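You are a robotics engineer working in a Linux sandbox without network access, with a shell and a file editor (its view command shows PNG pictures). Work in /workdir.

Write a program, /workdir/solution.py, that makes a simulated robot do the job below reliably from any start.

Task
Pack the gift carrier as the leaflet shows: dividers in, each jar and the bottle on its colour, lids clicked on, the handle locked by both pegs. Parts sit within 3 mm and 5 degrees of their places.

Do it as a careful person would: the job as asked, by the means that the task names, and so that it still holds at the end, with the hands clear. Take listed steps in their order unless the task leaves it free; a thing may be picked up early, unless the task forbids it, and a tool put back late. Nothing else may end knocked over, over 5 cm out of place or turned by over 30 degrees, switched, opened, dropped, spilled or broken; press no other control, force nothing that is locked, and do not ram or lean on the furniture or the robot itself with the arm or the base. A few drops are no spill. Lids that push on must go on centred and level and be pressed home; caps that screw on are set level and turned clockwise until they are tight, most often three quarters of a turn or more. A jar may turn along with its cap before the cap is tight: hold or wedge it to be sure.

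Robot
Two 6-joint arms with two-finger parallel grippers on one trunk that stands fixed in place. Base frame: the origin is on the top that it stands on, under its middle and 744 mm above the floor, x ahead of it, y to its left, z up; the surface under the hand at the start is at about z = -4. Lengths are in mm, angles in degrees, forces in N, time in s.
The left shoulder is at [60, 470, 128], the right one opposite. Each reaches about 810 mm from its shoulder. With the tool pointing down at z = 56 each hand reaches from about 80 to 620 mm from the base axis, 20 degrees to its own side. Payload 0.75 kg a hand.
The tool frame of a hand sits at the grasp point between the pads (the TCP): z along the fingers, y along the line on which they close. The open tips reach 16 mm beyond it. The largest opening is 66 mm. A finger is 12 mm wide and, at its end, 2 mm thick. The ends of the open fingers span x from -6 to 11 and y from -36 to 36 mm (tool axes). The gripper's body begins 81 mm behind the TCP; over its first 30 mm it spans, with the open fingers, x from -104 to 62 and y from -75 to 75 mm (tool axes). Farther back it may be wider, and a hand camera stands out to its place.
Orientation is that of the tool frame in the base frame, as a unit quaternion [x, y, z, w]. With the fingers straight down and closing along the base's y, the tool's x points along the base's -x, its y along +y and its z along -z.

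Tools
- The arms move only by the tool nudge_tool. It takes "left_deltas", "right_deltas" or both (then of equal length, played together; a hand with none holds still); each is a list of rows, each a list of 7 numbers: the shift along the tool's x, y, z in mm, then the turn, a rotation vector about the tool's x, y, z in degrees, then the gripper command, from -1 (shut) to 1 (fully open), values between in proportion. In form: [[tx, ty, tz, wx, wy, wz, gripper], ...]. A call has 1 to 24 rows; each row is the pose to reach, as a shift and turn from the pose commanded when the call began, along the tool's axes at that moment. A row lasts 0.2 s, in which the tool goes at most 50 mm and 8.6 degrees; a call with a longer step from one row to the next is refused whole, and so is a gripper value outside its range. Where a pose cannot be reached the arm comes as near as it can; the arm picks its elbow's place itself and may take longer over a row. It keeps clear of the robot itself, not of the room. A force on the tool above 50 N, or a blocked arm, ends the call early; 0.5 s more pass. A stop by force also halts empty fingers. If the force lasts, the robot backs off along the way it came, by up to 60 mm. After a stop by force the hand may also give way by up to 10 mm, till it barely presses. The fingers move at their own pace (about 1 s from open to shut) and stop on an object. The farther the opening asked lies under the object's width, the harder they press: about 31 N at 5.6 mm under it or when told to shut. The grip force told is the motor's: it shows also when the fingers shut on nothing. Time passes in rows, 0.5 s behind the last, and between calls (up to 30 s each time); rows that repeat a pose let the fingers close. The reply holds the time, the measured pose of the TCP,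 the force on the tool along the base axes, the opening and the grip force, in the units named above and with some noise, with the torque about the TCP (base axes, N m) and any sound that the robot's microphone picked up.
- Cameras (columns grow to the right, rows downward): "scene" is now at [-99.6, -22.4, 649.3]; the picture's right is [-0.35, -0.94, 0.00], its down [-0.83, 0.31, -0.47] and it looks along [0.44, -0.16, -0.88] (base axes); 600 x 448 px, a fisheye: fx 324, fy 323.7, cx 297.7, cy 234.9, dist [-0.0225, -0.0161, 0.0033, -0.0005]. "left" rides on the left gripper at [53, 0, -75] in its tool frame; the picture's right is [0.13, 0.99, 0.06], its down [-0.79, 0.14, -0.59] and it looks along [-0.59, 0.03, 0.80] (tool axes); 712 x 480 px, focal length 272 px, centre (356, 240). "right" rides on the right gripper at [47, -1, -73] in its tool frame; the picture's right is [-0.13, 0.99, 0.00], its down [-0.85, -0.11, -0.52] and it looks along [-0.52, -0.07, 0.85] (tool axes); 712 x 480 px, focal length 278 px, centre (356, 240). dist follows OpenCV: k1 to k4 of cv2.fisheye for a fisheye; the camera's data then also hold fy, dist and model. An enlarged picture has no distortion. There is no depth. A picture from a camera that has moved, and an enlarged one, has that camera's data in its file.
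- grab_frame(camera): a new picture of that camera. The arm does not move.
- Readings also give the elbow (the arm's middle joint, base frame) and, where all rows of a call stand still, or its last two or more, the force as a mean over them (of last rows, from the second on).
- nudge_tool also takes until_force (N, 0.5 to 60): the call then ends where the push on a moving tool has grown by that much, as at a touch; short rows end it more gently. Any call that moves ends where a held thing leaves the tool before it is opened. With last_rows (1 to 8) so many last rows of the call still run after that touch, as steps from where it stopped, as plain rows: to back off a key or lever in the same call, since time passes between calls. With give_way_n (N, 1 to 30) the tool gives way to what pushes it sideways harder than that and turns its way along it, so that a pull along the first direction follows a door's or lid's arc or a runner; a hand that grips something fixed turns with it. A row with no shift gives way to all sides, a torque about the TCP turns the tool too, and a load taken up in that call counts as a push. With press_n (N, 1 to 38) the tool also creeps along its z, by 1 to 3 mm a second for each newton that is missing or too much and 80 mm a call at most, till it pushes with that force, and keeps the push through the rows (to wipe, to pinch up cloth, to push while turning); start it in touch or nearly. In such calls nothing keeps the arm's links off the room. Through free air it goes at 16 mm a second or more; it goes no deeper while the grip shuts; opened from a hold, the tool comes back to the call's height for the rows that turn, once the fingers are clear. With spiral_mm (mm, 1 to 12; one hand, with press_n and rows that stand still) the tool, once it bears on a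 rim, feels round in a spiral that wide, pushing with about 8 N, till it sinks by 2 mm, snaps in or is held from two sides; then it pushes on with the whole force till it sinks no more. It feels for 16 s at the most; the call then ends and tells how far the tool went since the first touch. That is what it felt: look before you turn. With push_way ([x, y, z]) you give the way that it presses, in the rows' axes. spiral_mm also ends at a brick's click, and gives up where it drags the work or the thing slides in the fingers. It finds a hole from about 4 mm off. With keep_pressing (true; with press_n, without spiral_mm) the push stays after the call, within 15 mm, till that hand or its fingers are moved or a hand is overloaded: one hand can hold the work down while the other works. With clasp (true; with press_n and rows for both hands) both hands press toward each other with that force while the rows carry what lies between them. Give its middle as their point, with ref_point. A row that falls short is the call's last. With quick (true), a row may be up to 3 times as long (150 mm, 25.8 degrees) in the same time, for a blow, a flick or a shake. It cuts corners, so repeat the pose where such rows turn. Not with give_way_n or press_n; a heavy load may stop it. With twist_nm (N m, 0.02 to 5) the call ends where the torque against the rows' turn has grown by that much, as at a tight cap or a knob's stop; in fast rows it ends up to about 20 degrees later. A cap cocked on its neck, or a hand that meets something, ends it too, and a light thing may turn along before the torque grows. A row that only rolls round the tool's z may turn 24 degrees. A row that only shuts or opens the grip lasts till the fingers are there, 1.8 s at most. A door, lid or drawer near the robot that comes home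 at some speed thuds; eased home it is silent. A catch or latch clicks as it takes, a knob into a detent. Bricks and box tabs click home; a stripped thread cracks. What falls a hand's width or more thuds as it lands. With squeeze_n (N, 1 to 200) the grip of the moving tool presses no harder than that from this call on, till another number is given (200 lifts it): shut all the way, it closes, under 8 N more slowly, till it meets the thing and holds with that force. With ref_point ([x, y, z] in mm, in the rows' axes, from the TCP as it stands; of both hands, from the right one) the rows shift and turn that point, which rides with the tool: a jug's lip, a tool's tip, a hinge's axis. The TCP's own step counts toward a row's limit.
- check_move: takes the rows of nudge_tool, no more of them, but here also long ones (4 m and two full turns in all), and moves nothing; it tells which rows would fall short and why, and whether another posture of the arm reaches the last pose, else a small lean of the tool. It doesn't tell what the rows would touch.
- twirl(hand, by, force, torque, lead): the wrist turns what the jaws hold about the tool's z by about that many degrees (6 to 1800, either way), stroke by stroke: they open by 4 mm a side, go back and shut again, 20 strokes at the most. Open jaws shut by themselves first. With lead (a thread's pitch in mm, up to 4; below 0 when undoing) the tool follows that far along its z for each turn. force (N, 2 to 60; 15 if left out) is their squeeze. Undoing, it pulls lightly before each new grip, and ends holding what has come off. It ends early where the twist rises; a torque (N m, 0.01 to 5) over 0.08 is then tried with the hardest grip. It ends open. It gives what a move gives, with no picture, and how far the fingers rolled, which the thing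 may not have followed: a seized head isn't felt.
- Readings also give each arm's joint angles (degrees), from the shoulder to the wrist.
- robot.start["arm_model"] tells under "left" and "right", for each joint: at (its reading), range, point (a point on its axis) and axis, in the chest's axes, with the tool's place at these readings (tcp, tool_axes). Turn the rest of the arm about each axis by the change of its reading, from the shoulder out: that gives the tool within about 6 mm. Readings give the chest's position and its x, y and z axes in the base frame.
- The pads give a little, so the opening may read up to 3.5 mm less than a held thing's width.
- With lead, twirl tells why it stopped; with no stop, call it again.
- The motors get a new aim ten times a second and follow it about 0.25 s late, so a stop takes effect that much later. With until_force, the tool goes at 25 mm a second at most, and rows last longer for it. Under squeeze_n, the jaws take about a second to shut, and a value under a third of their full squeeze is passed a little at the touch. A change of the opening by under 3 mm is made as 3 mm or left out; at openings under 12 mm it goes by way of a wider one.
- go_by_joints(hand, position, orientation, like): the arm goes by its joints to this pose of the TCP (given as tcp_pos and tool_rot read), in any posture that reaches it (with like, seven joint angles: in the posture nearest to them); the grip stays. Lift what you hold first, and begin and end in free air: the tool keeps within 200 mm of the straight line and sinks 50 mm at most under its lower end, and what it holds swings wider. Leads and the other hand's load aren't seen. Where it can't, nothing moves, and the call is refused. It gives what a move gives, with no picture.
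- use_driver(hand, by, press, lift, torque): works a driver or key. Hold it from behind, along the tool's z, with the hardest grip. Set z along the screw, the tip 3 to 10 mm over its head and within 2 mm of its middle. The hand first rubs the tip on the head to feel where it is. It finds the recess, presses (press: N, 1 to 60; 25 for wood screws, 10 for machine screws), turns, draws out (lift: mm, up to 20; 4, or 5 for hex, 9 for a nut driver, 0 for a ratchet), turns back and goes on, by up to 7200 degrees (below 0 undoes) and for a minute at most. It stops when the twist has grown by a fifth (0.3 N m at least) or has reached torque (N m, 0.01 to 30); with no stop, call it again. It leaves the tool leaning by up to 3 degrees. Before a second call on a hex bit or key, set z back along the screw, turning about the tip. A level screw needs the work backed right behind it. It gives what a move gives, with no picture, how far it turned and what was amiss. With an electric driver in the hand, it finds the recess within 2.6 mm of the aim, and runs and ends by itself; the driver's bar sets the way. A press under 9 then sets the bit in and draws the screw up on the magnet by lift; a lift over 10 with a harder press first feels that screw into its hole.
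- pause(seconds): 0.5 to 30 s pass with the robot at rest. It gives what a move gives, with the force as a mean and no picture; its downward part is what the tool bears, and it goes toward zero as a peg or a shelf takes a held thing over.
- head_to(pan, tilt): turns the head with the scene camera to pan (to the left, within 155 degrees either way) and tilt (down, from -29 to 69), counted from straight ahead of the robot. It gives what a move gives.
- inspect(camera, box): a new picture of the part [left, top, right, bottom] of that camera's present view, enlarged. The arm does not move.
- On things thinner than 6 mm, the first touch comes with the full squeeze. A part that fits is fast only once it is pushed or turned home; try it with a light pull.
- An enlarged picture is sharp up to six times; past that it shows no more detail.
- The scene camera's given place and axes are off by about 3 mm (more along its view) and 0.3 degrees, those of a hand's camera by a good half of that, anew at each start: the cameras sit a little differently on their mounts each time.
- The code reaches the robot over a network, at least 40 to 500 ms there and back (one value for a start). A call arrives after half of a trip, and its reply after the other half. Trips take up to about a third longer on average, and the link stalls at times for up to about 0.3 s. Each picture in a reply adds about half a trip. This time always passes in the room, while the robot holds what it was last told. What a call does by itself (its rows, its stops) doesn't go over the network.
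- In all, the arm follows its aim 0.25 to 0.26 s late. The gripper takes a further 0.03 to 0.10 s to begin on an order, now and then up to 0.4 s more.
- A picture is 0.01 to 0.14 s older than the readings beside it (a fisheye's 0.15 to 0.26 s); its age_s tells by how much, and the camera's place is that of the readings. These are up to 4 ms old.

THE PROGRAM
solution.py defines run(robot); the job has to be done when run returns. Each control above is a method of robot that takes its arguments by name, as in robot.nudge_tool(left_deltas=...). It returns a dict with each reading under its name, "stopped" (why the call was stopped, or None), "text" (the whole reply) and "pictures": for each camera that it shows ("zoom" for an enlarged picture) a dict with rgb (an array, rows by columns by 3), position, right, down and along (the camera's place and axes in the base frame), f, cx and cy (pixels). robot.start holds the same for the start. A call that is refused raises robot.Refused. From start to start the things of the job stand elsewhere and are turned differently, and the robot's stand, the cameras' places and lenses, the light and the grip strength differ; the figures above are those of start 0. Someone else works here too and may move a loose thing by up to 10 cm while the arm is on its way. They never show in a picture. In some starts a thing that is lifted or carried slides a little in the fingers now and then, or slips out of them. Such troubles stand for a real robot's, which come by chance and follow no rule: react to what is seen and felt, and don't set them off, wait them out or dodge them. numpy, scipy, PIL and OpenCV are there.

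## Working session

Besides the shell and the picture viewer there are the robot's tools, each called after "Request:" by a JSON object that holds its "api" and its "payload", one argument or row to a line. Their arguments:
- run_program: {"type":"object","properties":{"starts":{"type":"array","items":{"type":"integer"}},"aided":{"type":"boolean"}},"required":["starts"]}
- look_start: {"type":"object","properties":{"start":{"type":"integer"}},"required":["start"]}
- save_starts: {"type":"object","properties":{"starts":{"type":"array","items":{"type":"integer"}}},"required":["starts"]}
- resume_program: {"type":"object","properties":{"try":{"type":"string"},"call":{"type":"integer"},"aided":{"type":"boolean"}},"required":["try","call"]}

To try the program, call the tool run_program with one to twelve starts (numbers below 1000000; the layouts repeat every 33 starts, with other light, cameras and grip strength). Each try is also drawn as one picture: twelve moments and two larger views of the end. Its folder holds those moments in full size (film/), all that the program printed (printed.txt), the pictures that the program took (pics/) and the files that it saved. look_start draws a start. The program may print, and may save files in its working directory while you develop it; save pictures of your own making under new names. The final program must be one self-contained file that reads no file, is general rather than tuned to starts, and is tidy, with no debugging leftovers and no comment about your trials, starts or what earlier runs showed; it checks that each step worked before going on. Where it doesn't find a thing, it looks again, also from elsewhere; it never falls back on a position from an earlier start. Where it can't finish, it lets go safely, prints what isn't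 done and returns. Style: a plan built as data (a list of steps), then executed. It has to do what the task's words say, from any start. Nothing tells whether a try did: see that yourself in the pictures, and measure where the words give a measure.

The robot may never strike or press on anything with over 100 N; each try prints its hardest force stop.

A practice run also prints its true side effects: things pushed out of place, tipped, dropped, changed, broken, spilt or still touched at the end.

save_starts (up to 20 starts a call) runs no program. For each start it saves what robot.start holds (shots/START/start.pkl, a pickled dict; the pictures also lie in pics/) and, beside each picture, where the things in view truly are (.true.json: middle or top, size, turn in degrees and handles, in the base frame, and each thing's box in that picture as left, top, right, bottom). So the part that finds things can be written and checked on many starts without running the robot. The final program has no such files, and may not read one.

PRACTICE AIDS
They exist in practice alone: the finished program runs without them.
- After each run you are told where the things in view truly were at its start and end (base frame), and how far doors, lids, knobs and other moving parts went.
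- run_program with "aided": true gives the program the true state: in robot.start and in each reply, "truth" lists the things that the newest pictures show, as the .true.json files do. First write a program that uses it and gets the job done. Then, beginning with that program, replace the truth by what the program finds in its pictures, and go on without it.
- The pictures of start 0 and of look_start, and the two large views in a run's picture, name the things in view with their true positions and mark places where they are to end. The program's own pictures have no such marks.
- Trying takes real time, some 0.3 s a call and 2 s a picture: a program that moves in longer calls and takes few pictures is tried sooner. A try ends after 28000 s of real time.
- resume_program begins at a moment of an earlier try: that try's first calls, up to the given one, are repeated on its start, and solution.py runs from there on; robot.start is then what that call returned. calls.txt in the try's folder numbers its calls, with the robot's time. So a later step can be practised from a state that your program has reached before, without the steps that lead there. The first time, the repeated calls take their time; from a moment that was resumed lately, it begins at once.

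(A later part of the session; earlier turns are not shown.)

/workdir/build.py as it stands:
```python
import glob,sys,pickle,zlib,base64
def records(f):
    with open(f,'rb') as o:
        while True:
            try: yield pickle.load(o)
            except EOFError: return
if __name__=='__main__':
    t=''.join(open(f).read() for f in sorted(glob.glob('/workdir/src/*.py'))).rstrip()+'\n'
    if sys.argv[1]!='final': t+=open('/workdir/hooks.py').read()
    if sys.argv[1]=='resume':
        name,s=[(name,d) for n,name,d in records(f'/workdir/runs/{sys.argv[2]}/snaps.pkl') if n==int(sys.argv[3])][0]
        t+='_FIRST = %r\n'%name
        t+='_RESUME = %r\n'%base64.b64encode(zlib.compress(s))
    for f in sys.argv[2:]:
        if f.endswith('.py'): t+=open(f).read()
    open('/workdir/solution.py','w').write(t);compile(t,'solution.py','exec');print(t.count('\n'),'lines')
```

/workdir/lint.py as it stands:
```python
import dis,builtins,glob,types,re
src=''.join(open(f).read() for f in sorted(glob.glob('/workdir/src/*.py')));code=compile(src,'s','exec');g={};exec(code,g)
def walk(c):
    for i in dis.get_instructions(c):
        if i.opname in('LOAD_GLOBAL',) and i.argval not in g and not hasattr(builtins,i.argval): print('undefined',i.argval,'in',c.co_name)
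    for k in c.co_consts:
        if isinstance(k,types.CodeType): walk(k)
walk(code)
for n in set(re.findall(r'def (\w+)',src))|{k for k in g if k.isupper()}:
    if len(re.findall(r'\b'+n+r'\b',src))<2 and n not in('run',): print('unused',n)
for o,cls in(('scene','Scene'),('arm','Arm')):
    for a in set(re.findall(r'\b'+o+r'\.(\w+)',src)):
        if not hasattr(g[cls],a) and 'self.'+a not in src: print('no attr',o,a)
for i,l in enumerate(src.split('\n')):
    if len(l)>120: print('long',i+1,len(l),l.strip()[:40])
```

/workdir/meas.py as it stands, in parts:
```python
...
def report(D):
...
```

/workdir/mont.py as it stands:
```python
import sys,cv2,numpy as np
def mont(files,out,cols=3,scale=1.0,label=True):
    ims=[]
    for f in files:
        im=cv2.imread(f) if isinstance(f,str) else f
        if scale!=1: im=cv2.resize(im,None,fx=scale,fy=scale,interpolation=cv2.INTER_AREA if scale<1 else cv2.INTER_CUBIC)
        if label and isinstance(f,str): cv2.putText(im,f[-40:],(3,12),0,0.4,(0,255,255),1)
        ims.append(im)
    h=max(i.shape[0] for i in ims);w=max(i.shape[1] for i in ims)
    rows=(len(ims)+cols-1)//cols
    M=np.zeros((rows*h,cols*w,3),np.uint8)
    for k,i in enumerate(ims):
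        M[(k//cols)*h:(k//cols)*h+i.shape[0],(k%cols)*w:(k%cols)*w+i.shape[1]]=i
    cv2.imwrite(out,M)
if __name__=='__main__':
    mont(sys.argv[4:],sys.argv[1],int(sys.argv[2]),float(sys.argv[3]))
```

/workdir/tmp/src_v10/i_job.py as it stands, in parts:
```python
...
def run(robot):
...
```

View /workdir/tmp/m.png

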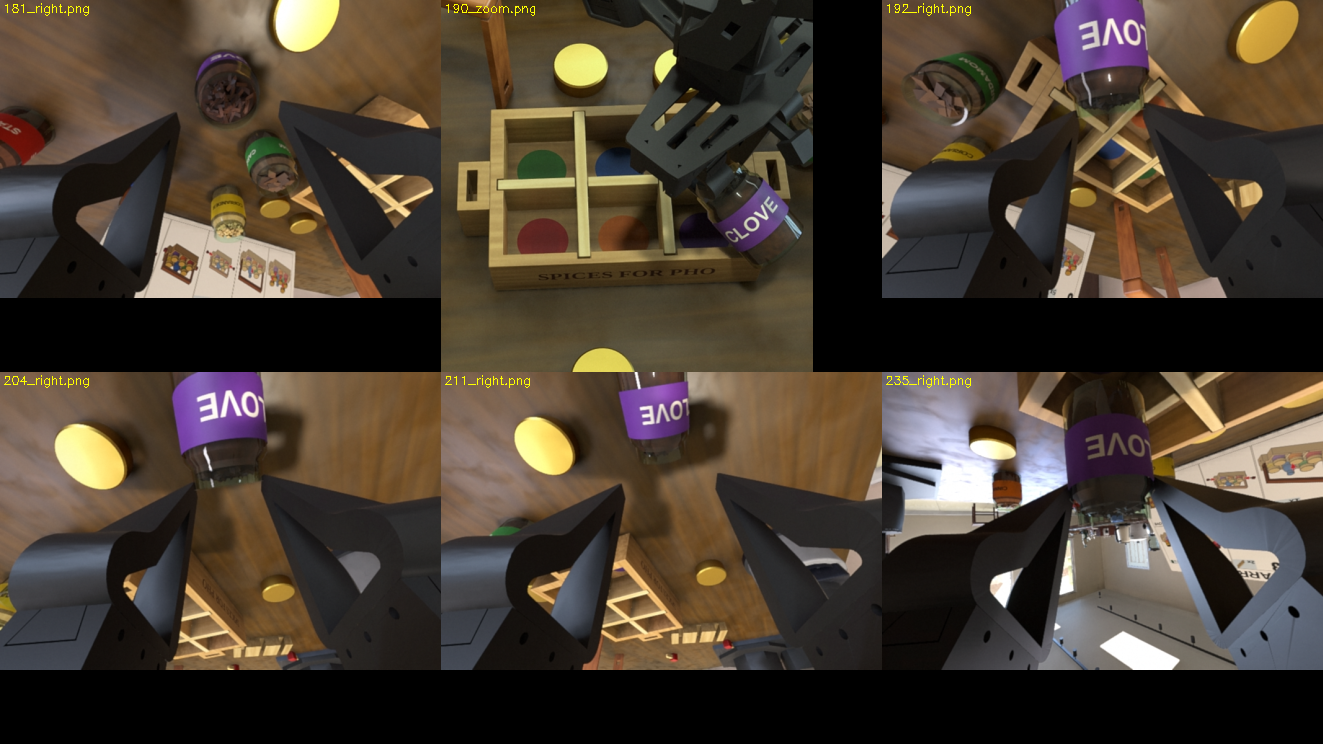

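```bash
cd /workdir && python3 build.py final && ./py lint.py; cp solution.py tmp/final_v5.py; cp -r src tmp/src_v11; grep -nE "open\(|pickle|truth|DEV|_log" solution.py
```

```text
2478 lines
```

Request:
{"api": "run_program", "payload": {
  "starts": [324,325,326,327,328,329,330,331,332,337,352,385]
}}

```text
start 324: the program ran to its end; ended at 1098 s after 646 calls; force stops 0; side effects: none; picture: runs/067_start324/film.png
truly, at the start (base frame, mm): gift carrier middle [236.0, -5.0, 20.0], turned -117.0 degrees; long divider middle [292.0, 219.0, 19.0], turned 60.0 degrees; short divider middle [259.0, 237.0, 19.0], turned 61.0 degrees; short divider middle [226.0, 256.0, 19.0], turned 60.0 degrees; star anise jar middle [380.0, -361.0, 28.0], turned 83.0 degrees; cinnamon jar middle [243.0, -404.0, 28.0], turned -132.0 degrees; clove jar middle [294.0, -319.0, 28.0], turned -91.0 degrees; cardamom jar middle [308.0, -259.0, 28.0], turned -99.0 degrees; coriander jar middle [403.0, -245.0, 28.0], turned -84.0 degrees; fish sauce bottle middle [229.0, -181.0, 43.0], turned -100.0 degrees; carrying handle middle [384.0, 133.0, 59.0], turned -95.0 degrees; locking peg middle [107.0, -228.0, 7.0], turned -32.0 degrees; locking peg middle [63.0, -180.0, 7.0], turned 147.0 degrees; jar lid middle [61.0, -337.0, 6.0], turned -142.0 degrees; jar lid middle [154.0, 282.0, 6.0], turned -138.0 degrees; jar lid middle [346.0, -145.0, 6.0], turned -40.0 degrees
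truly, at the end (base frame, mm): gift carrier middle [237.0, -5.0, 20.0], turned -117.0 degrees; long divider middle [237.0, -5.0, 25.0], turned 63.0 degrees; short divider middle [249.0, 20.0, 25.0], turned 153.0 degrees; short divider middle [223.0, -30.0, 25.0], turned 153.0 degrees; star anise jar middle [237.0, 58.0, 38.0], turned 167.0 degrees; cinnamon jar middle [211.0, 8.0, 38.0], turned -137.0 degrees; clove jar middle [185.0, -43.0, 38.0], turned -29.0 degrees; cardamom jar middle [288.0, 32.0, 38.0], turned -29.0 degrees; coriander jar middle [235.0, -69.0, 38.0], turned -14.0 degrees; fish sauce bottle middle [262.0, -18.0, 53.0], turned -44.0 degrees; carrying handle middle [236.0, -5.0, 66.0], turned -117.0 degrees; locking peg middle [185.0, -105.0, 25.0], turned -117.0 degrees; locking peg middle [288.0, 94.0, 25.0], turned 63.0 degrees; jar lid middle [288.0, 32.0, 64.0], turned 26.0 degrees; jar lid middle [237.0, 58.0, 64.0], turned -150.0 degrees; jar lid middle [185.0, -43.0, 64.0], turned 8.0 degrees
The carrier is packed and its handle is locked.

start 325: the program ran to its end; ended at 873 s after 657 calls; force stops 0; side effects: none; picture: runs/067_start325/film.png
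truly, at the start (base frame, mm): gift carrier middle [184.0, 24.0, 16.0], turned -95.0 degrees; long divider middle [261.0, 271.0, 15.0], turned 87.0 degrees; short divider middle [220.0, 273.0, 15.0], turned 87.0 degrees; short divider middle [178.0, 275.0, 15.0], turned 87.0 degrees; star anise jar middle [254.0, -345.0, 26.0], turned -111.0 degrees; cinnamon jar middle [176.0, -284.0, 26.0], turned -83.0 degrees; cardamom jar middle [267.0, -185.0, 26.0], turned 177.0 degrees; clove jar middle [245.0, -275.0, 26.0], turned 10.0 degrees; coriander jar middle [348.0, -220.0, 26.0], turned -62.0 degrees; fish sauce bottle middle [217.0, -136.0, 42.0], turned -132.0 degrees; carrying handle middle [324.0, 211.0, 59.0], turned -108.0 degrees; locking peg middle [58.0, 215.0, 2.0], turned -111.0 degrees; locking peg middle [72.0, 302.0, 2.0], turned 64.0 degrees; jar lid middle [33.0, -127.0, 2.0], turned -105.0 degrees; jar lid middle [20.0, -198.0, 2.0], turned 142.0 degrees; jar lid middle [148.0, -361.0, 2.0], turned 21.0 degrees
truly, at the end (base frame, mm): gift carrier middle [184.0, 22.0, 16.0], turned -96.0 degrees; long divider middle [184.0, 22.0, 22.0], turned 84.0 degrees; short divider middle [182.0, -9.0, 22.0], turned 174.0 degrees; short divider middle [187.0, 53.0, 22.0], turned 174.0 degrees; star anise jar middle [159.0, 88.0, 36.0], turned -109.0 degrees; cinnamon jar middle [153.0, 25.0, 36.0], turned -140.0 degrees; cardamom jar middle [148.0, -37.0, 36.0], turned 119.0 degrees; clove jar middle [222.0, 82.0, 36.0], turned -3.0 degrees; coriander jar middle [209.0, -43.0, 36.0], turned -68.0 degrees; fish sauce bottle middle [215.0, 20.0, 53.0], turned -153.0 degrees; carrying handle middle [185.0, 23.0, 67.0], turned -95.0 degrees; locking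 peg middle [173.0, -100.0, 22.0], turned -96.0 degrees; locking peg middle [196.0, 145.0, 22.0], turned 84.0 degrees; jar lid middle [209.0, -43.0, 65.0], turned -142.0 degrees; jar lid middle [153.0, 25.0, 65.0], turned 77.0 degrees; jar lid middle [222.0, 82.0, 65.0], turned -107.0 degrees
jar 2: the jar is not where it was seen
The carrier is packed and its handle is locked.

start 326: the program ran to its end; ended at 945 s after 692 calls; force stops 0; side effects: none; picture: runs/067_start326/film.png
truly, at the start (base frame, mm): gift carrier middle [266.0, -21.0, 15.0], turned -89.0 degrees; long divider middle [271.0, 236.0, 14.0], turned 94.0 degrees; short divider middle [230.0, 233.0, 14.0], turned 94.0 degrees; short divider middle [190.0, 231.0, 14.0], turned 94.0 degrees; star anise jar middle [298.0, -348.0, 24.0], turned -157.0 degrees; cinnamon jar middle [353.0, -207.0, 24.0], turned -102.0 degrees; clove jar middle [443.0, -157.0, 24.0], turned -103.0 degrees; cardamom jar middle [463.0, -371.0, 24.0], turned -41.0 degrees; coriander jar middle [429.0, -257.0, 24.0], turned -88.0 degrees; fish sauce bottle middle [288.0, -284.0, 41.0], turned -100.0 degrees; carrying handle middle [388.0, 138.0, 57.0], turned -93.0 degrees; locking peg middle [185.0, 325.0, 1.0], turned 23.0 degrees; locking peg middle [430.0, -79.0, 1.0], turned 110.0 degrees; jar lid middle [78.0, -179.0, 1.0], turned -95.0 degrees; jar lid middle [191.0, -259.0, 1.0], turned -122.0 degrees; jar lid middle [99.0, -291.0, 1.0], turned -111.0 degrees
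truly, at the end (base frame, mm): gift carrier middle [266.0, -21.0, 15.0], turned -89.0 degrees; long divider middle [266.0, -21.0, 20.0], turned 91.0 degrees; short divider middle [267.0, -52.0, 20.0], turned -179.0 degrees; short divider middle [266.0, 9.0, 20.0], turned 1.0 degrees; star anise jar middle [234.0, 39.0, 34.0], turned -170.0 degrees; cinnamon jar middle [234.0, -22.0, 34.0], turned -93.0 degrees; clove jar middle [236.0, -83.0, 34.0], turned -93.0 degrees; cardamom jar middle [295.0, 41.0, 34.0], turned -16.0 degrees; coriander jar middle [297.0, -81.0, 34.0], turned -78.0 degrees; fish sauce bottle middle [296.0, -20.0, 51.0], turned -98.0 degrees; carrying handle middle [266.0, -21.0, 65.0], turned -89.0 degrees; locking peg middle [264.0, 100.0, 21.0], turned 91.0 degrees; locking peg middle [267.0, -141.0, 21.0], turned -89.0 degrees; jar lid middle [234.0, -22.0, 63.0], turned -140.0 degrees; jar lid middle [236.0, -83.0, 63.0], turned -136.0 degrees; jar lid middle [297.0, -81.0, 63.0], turned -152.0 degrees
peg 1: the peg is not where it was seen
The carrier is packed and its handle is locked.

start 327: the program ran to its end; ended at 1039 s after 733 calls; force stops 0; side effects: none; picture: runs/067_start327/film.png
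truly, at the start (base frame, mm): gift carrier middle [277.0, 7.0, 18.0], turned -92.0 degrees; long divider middle [275.0, 283.0, 17.0], turned 108.0 degrees; short divider middle [237.0, 270.0, 17.0], turned 108.0 degrees; short divider middle [199.0, 258.0, 17.0], turned 108.0 degrees; star anise jar middle [296.0, -392.0, 27.0], turned -87.0 degrees; cinnamon jar middle [425.0, -276.0, 27.0], turned -65.0 degrees; cardamom jar middle [316.0, -285.0, 27.0], turned 104.0 degrees; clove jar middle [457.0, -206.0, 27.0], turned 30.0 degrees; coriander jar middle [388.0, -163.0, 27.0], turned 48.0 degrees; fish sauce bottle middle [380.0, -402.0, 43.0], turned 72.0 degrees; carrying handle middle [367.0, 218.0, 59.0], turned -81.0 degrees; locking peg middle [75.0, 322.0, 4.0], turned -32.0 degrees; locking peg middle [278.0, 388.0, 4.0], turned -10.0 degrees; jar lid middle [171.0, -186.0, 4.0], turned -102.0 degrees; jar lid middle [237.0, -259.0, 4.0], turned -68.0 degrees; jar lid middle [139.0, -357.0, 4.0], turned -128.0 degrees
truly, at the end (base frame, mm): gift carrier middle [277.0, 7.0, 18.0], turned -92.0 degrees; long divider middle [277.0, 7.0, 23.0], turned 88.0 degrees; short divider middle [276.0, -23.0, 23.0], turned 178.0 degrees; short divider middle [278.0, 36.0, 23.0], turned 178.0 degrees; star anise jar middle [249.0, 69.0, 37.0], turned -66.0 degrees; cinnamon jar middle [246.0, 7.0, 37.0], turned -45.0 degrees; cardamom jar middle [244.0, -52.0, 37.0], turned 110.0 degrees; clove jar middle [310.0, 66.0, 37.0], turned 43.0 degrees; coriander jar middle [306.0, -54.0, 37.0], turned 53.0 degrees; fish sauce bottle middle [307.0, 6.0, 53.0], turned 100.0 degrees; carrying handle middle [276.0, 8.0, 67.0], turned -92.0 degrees; locking peg middle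 [281.0, 126.0, 24.0], turned 88.0 degrees; locking peg middle [272.0, -112.0, 24.0], turned -92.0 degrees; jar lid middle [246.0, 7.0, 65.0], turned -119.0 degrees; jar lid middle [244.0, -52.0, 65.0], turned -55.0 degrees; jar lid middle [310.0, 66.0, 65.0], turned 110.0 degrees
jar 5: the jar is not where it was seen
lid 3: jar 3 is 3.0 mm and 0.0 degrees off its place
The carrier is packed and its handle is locked.

start 328: the program ran to its end; ended at 1078 s after 779 calls; force stops 0; side effects: none; picture: runs/067_start328/film.png
truly, at the start (base frame, mm): gift carrier middle [281.0, -9.0, 23.0], turned -90.0 degrees; long divider middle [312.0, 260.0, 22.0], turned 91.0 degrees; short divider middle [269.0, 259.0, 22.0], turned 91.0 degrees; short divider middle [227.0, 258.0, 22.0], turned 91.0 degrees; star anise jar middle [361.0, -161.0, 33.0], turned -135.0 degrees; cinnamon jar middle [469.0, -86.0, 33.0], turned -60.0 degrees; clove jar middle [339.0, -392.0, 33.0], turned -155.0 degrees; cardamom jar middle [470.0, -325.0, 33.0], turned 171.0 degrees; coriander jar middle [468.0, -185.0, 33.0], turned -57.0 degrees; fish sauce bottle middle [366.0, -232.0, 50.0], turned 177.0 degrees; carrying handle middle [413.0, 209.0, 67.0], turned -81.0 degrees; locking peg middle [399.0, -53.0, 8.0], turned -148.0 degrees; locking peg middle [114.0, 339.0, 8.0], turned 147.0 degrees; jar lid middle [112.0, -130.0, 8.0], turned -97.0 degrees; jar lid middle [186.0, -228.0, 8.0], turned -105.0 degrees; jar lid middle [84.0, -239.0, 8.0], turned -93.0 degrees
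truly, at the end (base frame, mm): gift carrier middle [282.0, -11.0, 23.0], turned -90.0 degrees; long divider middle [282.0, -11.0, 29.0], turned -90.0 degrees; short divider middle [282.0, -44.0, 29.0], turned -180.0 degrees; short divider middle [282.0, 20.0, 29.0], turned -180.0 degrees; star anise jar middle [250.0, 52.0, 44.0], turned -94.0 degrees; cinnamon jar middle [250.0, -13.0, 44.0], turned -22.0 degrees; clove jar middle [250.0, -75.0, 44.0], turned -126.0 degrees; cardamom jar middle [314.0, 54.0, 44.0], turned -167.0 degrees; coriander jar middle [315.0, -76.0, 44.0], turned -89.0 degrees; fish sauce bottle middle [313.0, -10.0, 61.0], turned -175.0 degrees; carrying handle middle [282.0, -10.0, 76.0], turned -90.0 degrees; locking peg middle [282.0, -137.0, 29.0], turned -90.0 degrees; locking peg middle [282.0, 115.0, 29.0], turned 90.0 degrees; jar lid middle [250.0, -13.0, 73.0], turned -126.0 degrees; jar lid middle [250.0, -75.0, 73.0], turned -106.0 degrees; jar lid middle [315.0, -76.0, 73.0], turned -146.0 degrees
jar 2: the right arm was stopped: stopped in row 6 (right hand): the held thing left the tool; the commanded pose is now the measured one
jar 3: the right arm was stopped: stopped in row 7 (right hand): the held thing left the tool; the commanded pose is now the measured one
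The carrier is packed and its handle is locked.

start 329: the program ran to its end; ended at 894 s after 703 calls; force stops 0; side effects: none; picture: runs/067_start329/film.png
truly, at the start (base frame, mm): gift carrier middle [253.0, 35.0, 21.0], turned 90.0 degrees; long divider middle [333.0, 277.0, 20.0], turned 106.0 degrees; short divider middle [295.0, 266.0, 20.0], turned 106.0 degrees; short divider middle [256.0, 255.0, 20.0], turned 106.0 degrees; star anise jar middle [396.0, -79.0, 30.0], turned -73.0 degrees; cinnamon jar middle [211.0, -277.0, 30.0], turned -66.0 degrees; clove jar middle [304.0, -147.0, 30.0], turned 135.0 degrees; cardamom jar middle [382.0, -216.0, 30.0], turned -37.0 degrees; coriander jar middle [367.0, -302.0, 30.0], turned -74.0 degrees; fish sauce bottle middle [221.0, -187.0, 46.0], turned -170.0 degrees; carrying handle middle [430.0, 204.0, 62.0], turned -109.0 degrees; locking peg middle [167.0, 383.0, 7.0], turned 172.0 degrees; locking peg middle [101.0, -102.0, 7.0], turned -146.0 degrees; jar lid middle [206.0, 440.0, 7.0], turned -66.0 degrees; jar lid middle [116.0, -161.0, 7.0], turned -5.0 degrees; jar lid middle [42.0, -217.0, 7.0], turned -167.0 degrees
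truly, at the end (base frame, mm): gift carrier middle [255.0, 32.0, 21.0], turned 90.0 degrees; long divider middle [256.0, 31.0, 26.0], turned 90.0 degrees; short divider middle [255.0, 1.0, 26.0], turned 180.0 degrees; short divider middle [256.0, 62.0, 26.0], turned -180.0 degrees; star anise jar middle [285.0, -29.0, 40.0], turned -80.0 degrees; cinnamon jar middle [285.0, 31.0, 40.0], turned -66.0 degrees; clove jar middle [286.0, 93.0, 40.0], turned 150.0 degrees; cardamom jar middle [225.0, -29.0, 40.0], turned -30.0 degrees; coriander jar middle [225.0, 93.0, 40.0], turned -53.0 degrees; fish sauce bottle middle [224.0, 32.0, 56.0], turned -178.0 degrees; carrying handle middle [255.0, 31.0, 71.0], turned -90.0 degrees; locking peg middle [255.0, 151.0, 27.0], turned 90.0 degrees; locking peg middle [255.0, -87.0, 27.0], turned -90.0 degrees; jar lid middle [225.0, 93.0, 68.0], turned -156.0 degrees; jar lid middle [285.0, 31.0, 68.0], turned -35.0 degrees; jar lid middle [285.0, -29.0, 68.0], turned 122.0 degrees
lid 1: the lid is not where it was seen
lid 3: jar 3 is 2.8 mm and 0.0 degrees off its place
The carrier is packed and its handle is locked.

start 330: the program ran to its end; ended at 854 s after 644 calls; force stops 0; side effects: none; picture: runs/067_start330/film.png
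truly, at the start (base frame, mm): gift carrier middle [211.0, -16.0, 17.0], turned -93.0 degrees; long divider middle [268.0, 279.0, 16.0], turned 70.0 degrees; short divider middle [231.0, 292.0, 16.0], turned 71.0 degrees; short divider middle [195.0, 306.0, 16.0], turned -111.0 degrees; star anise jar middle [299.0, -139.0, 26.0], turned -97.0 degrees; cinnamon jar middle [398.0, -411.0, 26.0], turned -76.0 degrees; clove jar middle [320.0, -195.0, 26.0], turned -51.0 degrees; cardamom jar middle [336.0, -359.0, 26.0], turned -23.0 degrees; coriander jar middle [343.0, -289.0, 26.0], turned -42.0 degrees; fish sauce bottle middle [424.0, -223.0, 42.0], turned -48.0 degrees; carrying handle middle [378.0, 134.0, 57.0], turned -98.0 degrees; locking peg middle [133.0, 255.0, 4.0], turned 108.0 degrees; locking peg middle [365.0, 313.0, 4.0], turned 64.0 degrees; jar lid middle [89.0, -142.0, 3.0], turned -64.0 degrees; jar lid middle [233.0, -222.0, 3.0], turned 32.0 degrees; jar lid middle [220.0, -282.0, 3.0], turned 111.0 degrees
truly, at the end (base frame, mm): gift carrier middle [211.0, -17.0, 17.0], turned -92.0 degrees; long divider middle [210.0, -17.0, 22.0], turned 88.0 degrees; short divider middle [210.0, -47.0, 22.0], turned 178.0 degrees; short divider middle [212.0, 11.0, 22.0], turned 178.0 degrees; star anise jar middle [183.0, 42.0, 36.0], turned -136.0 degrees; cinnamon jar middle [182.0, -17.0, 36.0], turned -48.0 degrees; clove jar middle [179.0, -74.0, 36.0], turned -90.0 degrees; cardamom jar middle [242.0, 40.0, 36.0], turned 5.0 degrees; coriander jar middle [238.0, -77.0, 36.0], turned -36.0 degrees; fish sauce bottle middle [239.0, -18.0, 52.0], turned -35.0 degrees; carrying handle middle [211.0, -18.0, 65.0], turned -92.0 degrees; locking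 peg middle [215.0, 99.0, 23.0], turned 88.0 degrees; locking peg middle [206.0, -133.0, 23.0], turned -92.0 degrees; jar lid middle [183.0, 42.0, 63.0], turned -97.0 degrees; jar lid middle [238.0, -77.0, 63.0], turned 15.0 degrees; jar lid middle [182.0, -17.0, 63.0], turned 109.0 degrees
jar 4: the jar is not where it was seen
The carrier is packed and its handle is locked.

start 331: the program ran to its end; ended at 976 s after 645 calls; force stops 0; side effects: none; picture: runs/067_start331/film.png
truly, at the start (base frame, mm): gift carrier middle [297.0, 101.0, 15.0], turned 87.0 degrees; long divider middle [331.0, 333.0, 14.0], turned 92.0 degrees; short divider middle [292.0, 331.0, 14.0], turned 92.0 degrees; short divider middle [253.0, 329.0, 14.0], turned 92.0 degrees; star anise jar middle [342.0, -157.0, 23.0], turned -91.0 degrees; cinnamon jar middle [397.0, -216.0, 23.0], turned -173.0 degrees; clove jar middle [444.0, -125.0, 23.0], turned -151.0 degrees; cardamom jar middle [429.0, -322.0, 23.0], turned 113.0 degrees; coriander jar middle [370.0, -88.0, 23.0], turned -95.0 degrees; fish sauce bottle middle [321.0, -273.0, 39.0], turned 168.0 degrees; carrying handle middle [444.0, 208.0, 55.0], turned -100.0 degrees; locking peg middle [150.0, 329.0, 1.0], turned 84.0 degrees; locking peg middle [96.0, -224.0, 1.0], turned 13.0 degrees; jar lid middle [180.0, 55.0, 1.0], turned 55.0 degrees; jar lid middle [127.0, -90.0, 1.0], turned -5.0 degrees; jar lid middle [397.0, 421.0, 1.0], turned -98.0 degrees
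truly, at the end (base frame, mm): gift carrier middle [297.0, 101.0, 15.0], turned 87.0 degrees; long divider middle [297.0, 101.0, 20.0], turned 87.0 degrees; short divider middle [295.0, 72.0, 20.0], turned 177.0 degrees; short divider middle [299.0, 130.0, 20.0], turned -3.0 degrees; star anise jar middle [323.0, 41.0, 33.0], turned -101.0 degrees; cinnamon jar middle [327.0, 100.0, 33.0], turned -108.0 degrees; clove jar middle [329.0, 158.0, 33.0], turned -132.0 degrees; cardamom jar middle [264.0, 44.0, 33.0], turned 133.0 degrees; coriander jar middle [271.0, 162.0, 33.0], turned -82.0 degrees; fish sauce bottle middle [267.0, 103.0, 49.0], turned -164.0 degrees; carrying handle middle [297.0, 100.0, 63.0], turned -93.0 degrees; locking peg middle [303.0, 217.0, 20.0], turned 87.0 degrees; locking peg middle [291.0, -15.0, 20.0], turned -93.0 degrees; jar lid middle [327.0, 100.0, 61.0], turned 36.0 degrees; jar lid middle [329.0, 158.0, 61.0], turned 26.0 degrees; jar lid middle [323.0, 41.0, 61.0], turned -145.0 degrees
The carrier is packed and its handle is locked.

start 332: the program ran to its end; ended at 877 s after 642 calls; force stops 0; side effects: none; picture: runs/067_start332/film.png
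truly, at the start (base frame, mm): gift carrier middle [204.0, -13.0, 20.0], turned -90.0 degrees; long divider middle [230.0, 261.0, 18.0], turned 80.0 degrees; short divider middle [188.0, 268.0, 18.0], turned 80.0 degrees; short divider middle [120.0, 284.0, 14.0], turned 81.0 degrees; star anise jar middle [327.0, -330.0, 29.0], turned -99.0 degrees; cinnamon jar middle [220.0, -179.0, 29.0], turned -167.0 degrees; clove jar middle [171.0, -360.0, 29.0], turned -109.0 degrees; cardamom jar middle [300.0, -260.0, 29.0], turned -100.0 degrees; coriander jar middle [238.0, -250.0, 29.0], turned 45.0 degrees; fish sauce bottle middle [297.0, -191.0, 46.0], turned -114.0 degrees; carrying handle middle [349.0, 116.0, 63.0], turned -95.0 degrees; locking peg middle [8.0, -148.0, 5.0], turned -156.0 degrees; locking peg middle [287.0, 309.0, 5.0], turned 84.0 degrees; jar lid middle [0.0, 343.0, 4.0], turned 117.0 degrees; jar lid middle [75.0, -238.0, 4.0], turned -100.0 degrees; jar lid middle [-74.0, -262.0, 4.0], turned -176.0 degrees
truly, at the end (base frame, mm): gift carrier middle [204.0, -13.0, 20.0], turned -90.0 degrees; long divider middle [204.0, -13.0, 25.0], turned 89.0 degrees; short divider middle [204.0, -46.0, 25.0], turned 180.0 degrees; short divider middle [204.0, 19.0, 25.0], turned 0.0 degrees; star anise jar middle [173.0, 50.0, 40.0], turned -83.0 degrees; cinnamon jar middle [172.0, -13.0, 40.0], turned 118.0 degrees; clove jar middle [172.0, -77.0, 40.0], turned -117.0 degrees; cardamom jar middle [236.0, 50.0, 40.0], turned -90.0 degrees; coriander jar middle [234.0, -77.0, 40.0], turned 45.0 degrees; fish sauce bottle middle [235.0, -14.0, 57.0], turned -115.0 degrees; carrying handle middle [204.0, -14.0, 71.0], turned -90.0 degrees; locking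 peg middle [203.0, -138.0, 25.0], turned -90.0 degrees; locking peg middle [204.0, 112.0, 25.0], turned 90.0 degrees; jar lid middle [236.0, 50.0, 69.0], turned 27.0 degrees; jar lid middle [172.0, -13.0, 69.0], turned -146.0 degrees; jar lid middle [173.0, 50.0, 69.0], turned 128.0 degrees
jar 3: a jar nearby is not where it was seen
The carrier is packed and its handle is locked.

start 337: the program ran to its end; ended at 874 s after 651 calls; force stops 0; side effects: none; picture: runs/067_start337/film.png
truly, at the start (base frame, mm): gift carrier middle [261.0, -2.0, 11.0], turned -93.0 degrees; long divider middle [233.0, 274.0, 10.0], turned 54.0 degrees; short divider middle [203.0, 296.0, 10.0], turned 54.0 degrees; short divider middle [173.0, 318.0, 10.0], turned 54.0 degrees; star anise jar middle [345.0, -401.0, 19.0], turned 146.0 degrees; cinnamon jar middle [314.0, -229.0, 19.0], turned -133.0 degrees; clove jar middle [279.0, -320.0, 19.0], turned -20.0 degrees; cardamom jar middle [469.0, -202.0, 19.0], turned -11.0 degrees; coriander jar middle [367.0, -202.0, 19.0], turned -170.0 degrees; fish sauce bottle middle [445.0, -329.0, 34.0], turned -74.0 degrees; carrying handle middle [397.0, 128.0, 49.0], turned -88.0 degrees; locking peg middle [154.0, -222.0, -2.0], turned -78.0 degrees; locking peg middle [453.0, -136.0, -2.0], turned -80.0 degrees; jar lid middle [258.0, 476.0, -2.0], turned -107.0 degrees; jar lid middle [224.0, -219.0, -2.0], turned 162.0 degrees; jar lid middle [114.0, -278.0, -2.0], turned -58.0 degrees
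truly, at the end (base frame, mm): gift carrier middle [261.0, -1.0, 11.0], turned -93.0 degrees; long divider middle [261.0, -2.0, 15.0], turned 87.0 degrees; short divider middle [260.0, -30.0, 15.0], turned 177.0 degrees; short divider middle [263.0, 26.0, 15.0], turned -3.0 degrees; star anise jar middle [236.0, 56.0, 28.0], turned -178.0 degrees; cinnamon jar middle [233.0, 0.0, 28.0], turned -128.0 degrees; clove jar middle [230.0, -56.0, 28.0], turned -15.0 degrees; cardamom jar middle [291.0, 52.0, 28.0], turned -7.0 degrees; coriander jar middle [286.0, -58.0, 28.0], turned -165.0 degrees; fish sauce bottle middle [288.0, -3.0, 43.0], turned -46.0 degrees; carrying handle middle [261.0, -2.0, 56.0], turned -93.0 degrees; locking peg middle [255.0, -111.0, 16.0], turned -93.0 degrees; locking peg middle [267.0, 108.0, 16.0], turned 87.0 degrees; jar lid middle [236.0, 56.0, 54.0], turned -124.0 degrees; jar lid middle [230.0, -56.0, 54.0], turned 144.0 degrees; jar lid middle [291.0, 52.0, 54.0], turned 164.0 degrees
The carrier is packed and its handle is locked.

start 352: the program ran to its end; ended at 1031 s after 671 calls; force stops 0; side effects: none; picture: runs/067_start352/film.png
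truly, at the start (base frame, mm): gift carrier middle [290.0, 36.0, 19.0], turned -97.0 degrees; long divider middle [275.0, 306.0, 18.0], turned 83.0 degrees; short divider middle [234.0, 311.0, 18.0], turned 83.0 degrees; short divider middle [193.0, 316.0, 18.0], turned 83.0 degrees; star anise jar middle [440.0, -126.0, 28.0], turned -113.0 degrees; cinnamon jar middle [293.0, -193.0, 28.0], turned 108.0 degrees; cardamom jar middle [351.0, -125.0, 28.0], turned 167.0 degrees; clove jar middle [378.0, -238.0, 28.0], turned -65.0 degrees; coriander jar middle [345.0, -355.0, 28.0], turned -38.0 degrees; fish sauce bottle middle [406.0, -336.0, 45.0], turned -94.0 degrees; carrying handle middle [435.0, 236.0, 61.0], turned -81.0 degrees; locking peg middle [257.0, -365.0, 4.0], turned 171.0 degrees; locking peg middle [389.0, 457.0, 4.0], turned 139.0 degrees; jar lid middle [105.0, -11.0, 4.0], turned -72.0 degrees; jar lid middle [125.0, -178.0, 4.0], turned 155.0 degrees; jar lid middle [316.0, 441.0, 4.0], turned 120.0 degrees
truly, at the end (base frame, mm): gift carrier middle [290.0, 36.0, 19.0], turned -97.0 degrees; long divider middle [290.0, 36.0, 24.0], turned 83.0 degrees; short divider middle [294.0, 66.0, 24.0], turned 173.0 degrees; short divider middle [285.0, 5.0, 24.0], turned -7.0 degrees; star anise jar middle [268.0, 102.0, 38.0], turned -89.0 degrees; cinnamon jar middle [259.0, 40.0, 38.0], turned 94.0 degrees; cardamom jar middle [251.0, -21.0, 38.0], turned 153.0 degrees; clove jar middle [330.0, 93.0, 38.0], turned -19.0 degrees; coriander jar middle [312.0, -31.0, 38.0], turned -30.0 degrees; fish sauce bottle middle [321.0, 32.0, 55.0], turned -86.0 degrees; carrying handle middle [291.0, 35.0, 69.0], turned -97.0 degrees; locking peg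 middle [275.0, -85.0, 24.0], turned -97.0 degrees; locking peg middle [306.0, 157.0, 24.0], turned 83.0 degrees; jar lid middle [268.0, 102.0, 67.0], turned -33.0 degrees; jar lid middle [251.0, -21.0, 67.0], turned 130.0 degrees; jar lid middle [259.0, 40.0, 67.0], turned 66.0 degrees
The carrier is packed and its handle is locked.

start 385: the program ran to its end; ended at 880 s after 630 calls; force stops 0; side effects: none; picture: runs/067_start385/film.png
truly, at the start (base frame, mm): gift carrier middle [290.0, 36.0, 19.0], turned -97.0 degrees; long divider middle [275.0, 306.0, 18.0], turned 83.0 degrees; short divider middle [234.0, 311.0, 18.0], turned 83.0 degrees; short divider middle [193.0, 316.0, 18.0], turned 83.0 degrees; star anise jar middle [440.0, -126.0, 28.0], turned -113.0 degrees; cinnamon jar middle [293.0, -193.0, 28.0], turned 108.0 degrees; cardamom jar middle [351.0, -125.0, 28.0], turned 167.0 degrees; clove jar middle [378.0, -238.0, 28.0], turned -65.0 degrees; coriander jar middle [345.0, -355.0, 28.0], turned -38.0 degrees; fish sauce bottle middle [406.0, -336.0, 45.0], turned -94.0 degrees; carrying handle middle [435.0, 236.0, 61.0], turned -81.0 degrees; locking peg middle [257.0, -365.0, 4.0], turned 171.0 degrees; locking peg middle [389.0, 457.0, 4.0], turned 139.0 degrees; jar lid middle [105.0, -11.0, 4.0], turned -72.0 degrees; jar lid middle [125.0, -178.0, 4.0], turned 155.0 degrees; jar lid middle [316.0, 441.0, 4.0], turned 120.0 degrees
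truly, at the end (base frame, mm): gift carrier middle [290.0, 36.0, 19.0], turned -97.0 degrees; long divider middle [290.0, 36.0, 24.0], turned 83.0 degrees; short divider middle [294.0, 66.0, 24.0], turned 173.0 degrees; short divider middle [286.0, 5.0, 24.0], turned -7.0 degrees; star anise jar middle [267.0, 103.0, 38.0], turned -81.0 degrees; cinnamon jar middle [258.0, 40.0, 38.0], turned 86.0 degrees; cardamom jar middle [251.0, -20.0, 38.0], turned 153.0 degrees; clove jar middle [329.0, 93.0, 38.0], turned -12.0 degrees; coriander jar middle [312.0, -29.0, 38.0], turned -30.0 degrees; fish sauce bottle middle [321.0, 32.0, 55.0], turned -86.0 degrees; carrying handle middle [290.0, 36.0, 69.0], turned -97.0 degrees; locking peg middle [275.0, -85.0, 24.0], turned -97.0 degrees; locking peg middle [305.0, 158.0, 24.0], turned 83.0 degrees; jar lid middle [258.0, 40.0, 67.0], turned -38.0 degrees; jar lid middle [312.0, -29.0, 67.0], turned 116.0 degrees; jar lid middle [251.0, -20.0, 67.0], turned 54.0 degrees
The carrier is packed and its handle is locked.
```

Request:
{"api": "save_starts", "payload": {
  "starts": [324,325,326,327,328,329,330,331,332,337,352,385]
}}

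```text
shots/324: start.pkl, pics/000_scene.true.json, pics/000_right.true.json, pics/000_left.true.json
shots/325: start.pkl, pics/000_scene.true.json, pics/000_right.true.json, pics/000_left.true.json
shots/326: start.pkl, pics/000_scene.true.json, pics/000_right.true.json, pics/000_left.true.json
shots/327: start.pkl, pics/000_scene.true.json, pics/000_right.true.json, pics/000_left.true.json
shots/328: start.pkl, pics/000_scene.true.json, pics/000_right.true.json, pics/000_left.true.json
shots/329: start.pkl, pics/000_scene.true.json, pics/000_right.true.json, pics/000_left.true.json
shots/330: start.pkl, pics/000_scene.true.json, pics/000_right.true.json, pics/000_left.true.json
shots/331: start.pkl, pics/000_scene.true.json, pics/000_right.true.json, pics/000_left.true.json
shots/332: start.pkl, pics/000_scene.true.json, pics/000_right.true.json, pics/000_left.true.json
shots/337: start.pkl, pics/000_scene.true.json, pics/000_right.true.json, pics/000_left.true.json
shots/352: start.pkl, pics/000_scene.true.json, pics/000_right.true.json, pics/000_left.true.json
shots/385: start.pkl, pics/000_scene.true.json, pics/000_right.true.json, pics/000_left.true.json
```

```bash
cd /workdir && cat > m67.py <<'EOF'
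from meas import report
report({
324:((237,-5,20,-117),[(237,-5,25,63),(249,20,25,153),(223,-30,25,153)],[(237,58),(211,8),(185,-43),(288,32),(235,-69),(262,-18)],(236,-5,66,-117),[(185,-105,25,-117),(288,94,25,63)]),
325:((184,22,16,-96),[(184,22,22,84),(182,-9,22,174),(187,53,22,174)],[(159,88),(153,25),(148,-37),(222,82),(209,-43),(215,20)],(185,23,67,-95),[(173,-100,22,-96),(196,145,22,84)]),
326:((266,-21,15,-89),[(266,-21,20,91),(267,-52,20,-179),(266,9,20,1)],[(234,39),(234,-22),(236,-83),(295,41),(297,-81),(296,-20)],(266,-21,65,-89),[(264,100,21,91),(267,-141,21,-89)]),
327:((277,7,18,-92),[(277,7,23,88),(276,-23,23,178),(278,36,23,178)],[(249,69),(246,7),(244,-52),(310,66),(306,-54),(307,6)],(276,8,67,-92),[(281,126,24,88),(272,-112,24,-92)]),
328:((282,-11,23,-90),[(282,-11,29,-90),(282,-44,29,-180),(282,20,29,-180)],[(250,52),(250,-13),(250,-75),(314,54),(315,-76),(313,-10)],(282,-10,76,-90),[(282,-137,29,-90),(282,115,29,90)]),
329:((255,32,21,90),[(256,31,26,90),(255,1,26,180),(256,62,26,-180)],[(285,-29),(285,31),(286,93),(225,-29),(225,93),(224,32)],(255,31,71,-90),[(255,151,27,90),(255,-87,27,-90)]),
330:((211,-17,17,-92),[(210,-17,22,88),(210,-47,22,178),(212,11,22,178)],[(183,42),(182,-17),(179,-74),(242,40),(238,-77),(239,-18)],(211,-18,65,-92),[(215,99,23,88),(206,-133,23,-92)]),
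331:((297,101,15,87),[(297,101,20,87),(295,72,20,177),(299,130,20,-3)],[(323,41),(327,100),(329,158),(264,44),(271,162),(267,103)],(297,100,63,-93),[(303,217,20,87),(291,-15,20,-93)]),
332:((204,-13,20,-90),[(204,-13,25,89),(204,-46,25,180),(204,19,25,0)],[(173,50),(172,-13),(172,-77),(236,50),(234,-77),(235,-14)],(204,-14,71,-90),[(203,-138,25,-90),(204,112,25,90)]),
337:((261,-1,11,-93),[(261,-2,15,87),(260,-30,15,177),(263,26,15,-3)],[(236,56),(233,0),(230,-56),(291,52),(286,-58),(288,-3)],(261,-2,56,-93),[(255,-111,16,-93),(267,108,16,87)]),
352:((290,36,19,-97),[(290,36,24,83),(294,66,24,173),(285,5,24,-7)],[(268,102),(259,40),(251,-21),(330,93),(312,-31),(321,32)],(291,35,69,-97),[(275,-85,24,-97),(306,157,24,83)]),
385:((290,36,19,-97),[(290,36,24,83),(294,66,24,173),(286,5,24,-7)],[(267,103),(258,40),(251,-20),(329,93),(312,-29),(321,32)],(290,36,69,-97),[(275,-85,24,-97),(305,158,24,83)]),
})
EOF
python3 m67.py; python3 - <<'EOF'
import glob,os,subprocess
A=[];B=[]
for s in (324,325,326,327,328,329,330,331,332,337,352,385):
    fs=sorted(glob.glob(f'runs/067_start{s}/pics/*_zoom.png'),key=lambda f:int(os.path.basename(f).split('_')[0]))
    A+= [fs[4],fs[-3]]
subprocess.run(['python3','mont.py','tmp/m.png','4','0.55',*A[:12]])
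subprocess.run(['python3','mont.py','tmp/m2.png','4','0.55',*A[12:]])
EOF
```

```text
324 k 0.945 jars [0.5 0.3 0.6 0.3 0.8 0.3] div [0.5 0.5 0.5] [0, 0, 0] handle 0.5 0 dz 48.7 pegs [1.5 0.8] [0, 0]
325 k 1.038 jars [0.8 0.5 0.6 1.  0.5 0.8] div [0.5 0.7 0.5] [0, 0, 0] handle 0.9 1 dz 49.1 pegs [1.2 1.5] [0, 0]
326 k 1.017 jars [1.  1.6 0.7 1.  0.7 0.8] div [0.  0.8 0.6] [0, 0, 0] handle 0.0 0 dz 49.2 pegs [1.8 0.9] [0, 0]
327 k 1.008 jars [0.4 1.3 0.3 0.9 1.4 0.1] div [0.3 0.5 1.3] [0, 0, 0] handle 1.1 0 dz 48.6 pegs [0.7 0.9] [0, 0]
328 k 1.063 jars [0.8 2.  0.2 1.2 1.6 1.3] div [0.  1.1 0.9] [0, 0, 0] handle 1.0 0 dz 49.9 pegs [1.3 1.3] [0, 0]
329 k 1.008 jars [0.6 0.7 1.1 0.  1.  1.2] div [0.9 0.4 0.7] [0, 0, 0] handle 0.6 0 dz 49.6 pegs [1.3 0.4] [0, 0]
330 k 0.979 jars [0.8 1.  1.  0.4 0.3 1.2] div [0.8 0.5 1. ] [0, 0, 0] handle 0.7 0 dz 49.0 pegs [1.7 0.9] [0, 0]
331 k 0.979 jars [0.5 1.  0.4 0.7 1.1 1. ] div [0.2 0.7 0.5] [0, 0, 0] handle 0.8 0 dz 49.0 pegs [1.5 1.1] [0, 0]
332 k 1.059 jars [0.7 0.2 0.3 0.1 1.4 0.9] div [0.3 1.  0.5] [-1, 0, 0] handle 0.7 0 dz 48.2 pegs [0.6 1.2] [0, 0]
337 k 0.924 jars [0.7 0.4 0.7 0.9 0.5 0.8] div [0.5 0.9 0.4] [0, 0, 0] handle 0.5 0 dz 48.7 pegs [1.2 1.2] [0, 0]
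352 k 1.034 jars [1.1 0.6 1.  1.2 1.6 0.2] div [0.4 0.5 1.3] [0, 0, 0] handle 1.1 0 dz 48.4 pegs [0.5 1.1] [0, 0]
385 k 1.034 jars [1.7 1.2 1.9 1.  1.2 0.3] div [0.  0.8 0.3] [0, 0, 0] handle 0.0 0 dz 48.4 pegs [0.7 1.7] [0, 0]
```

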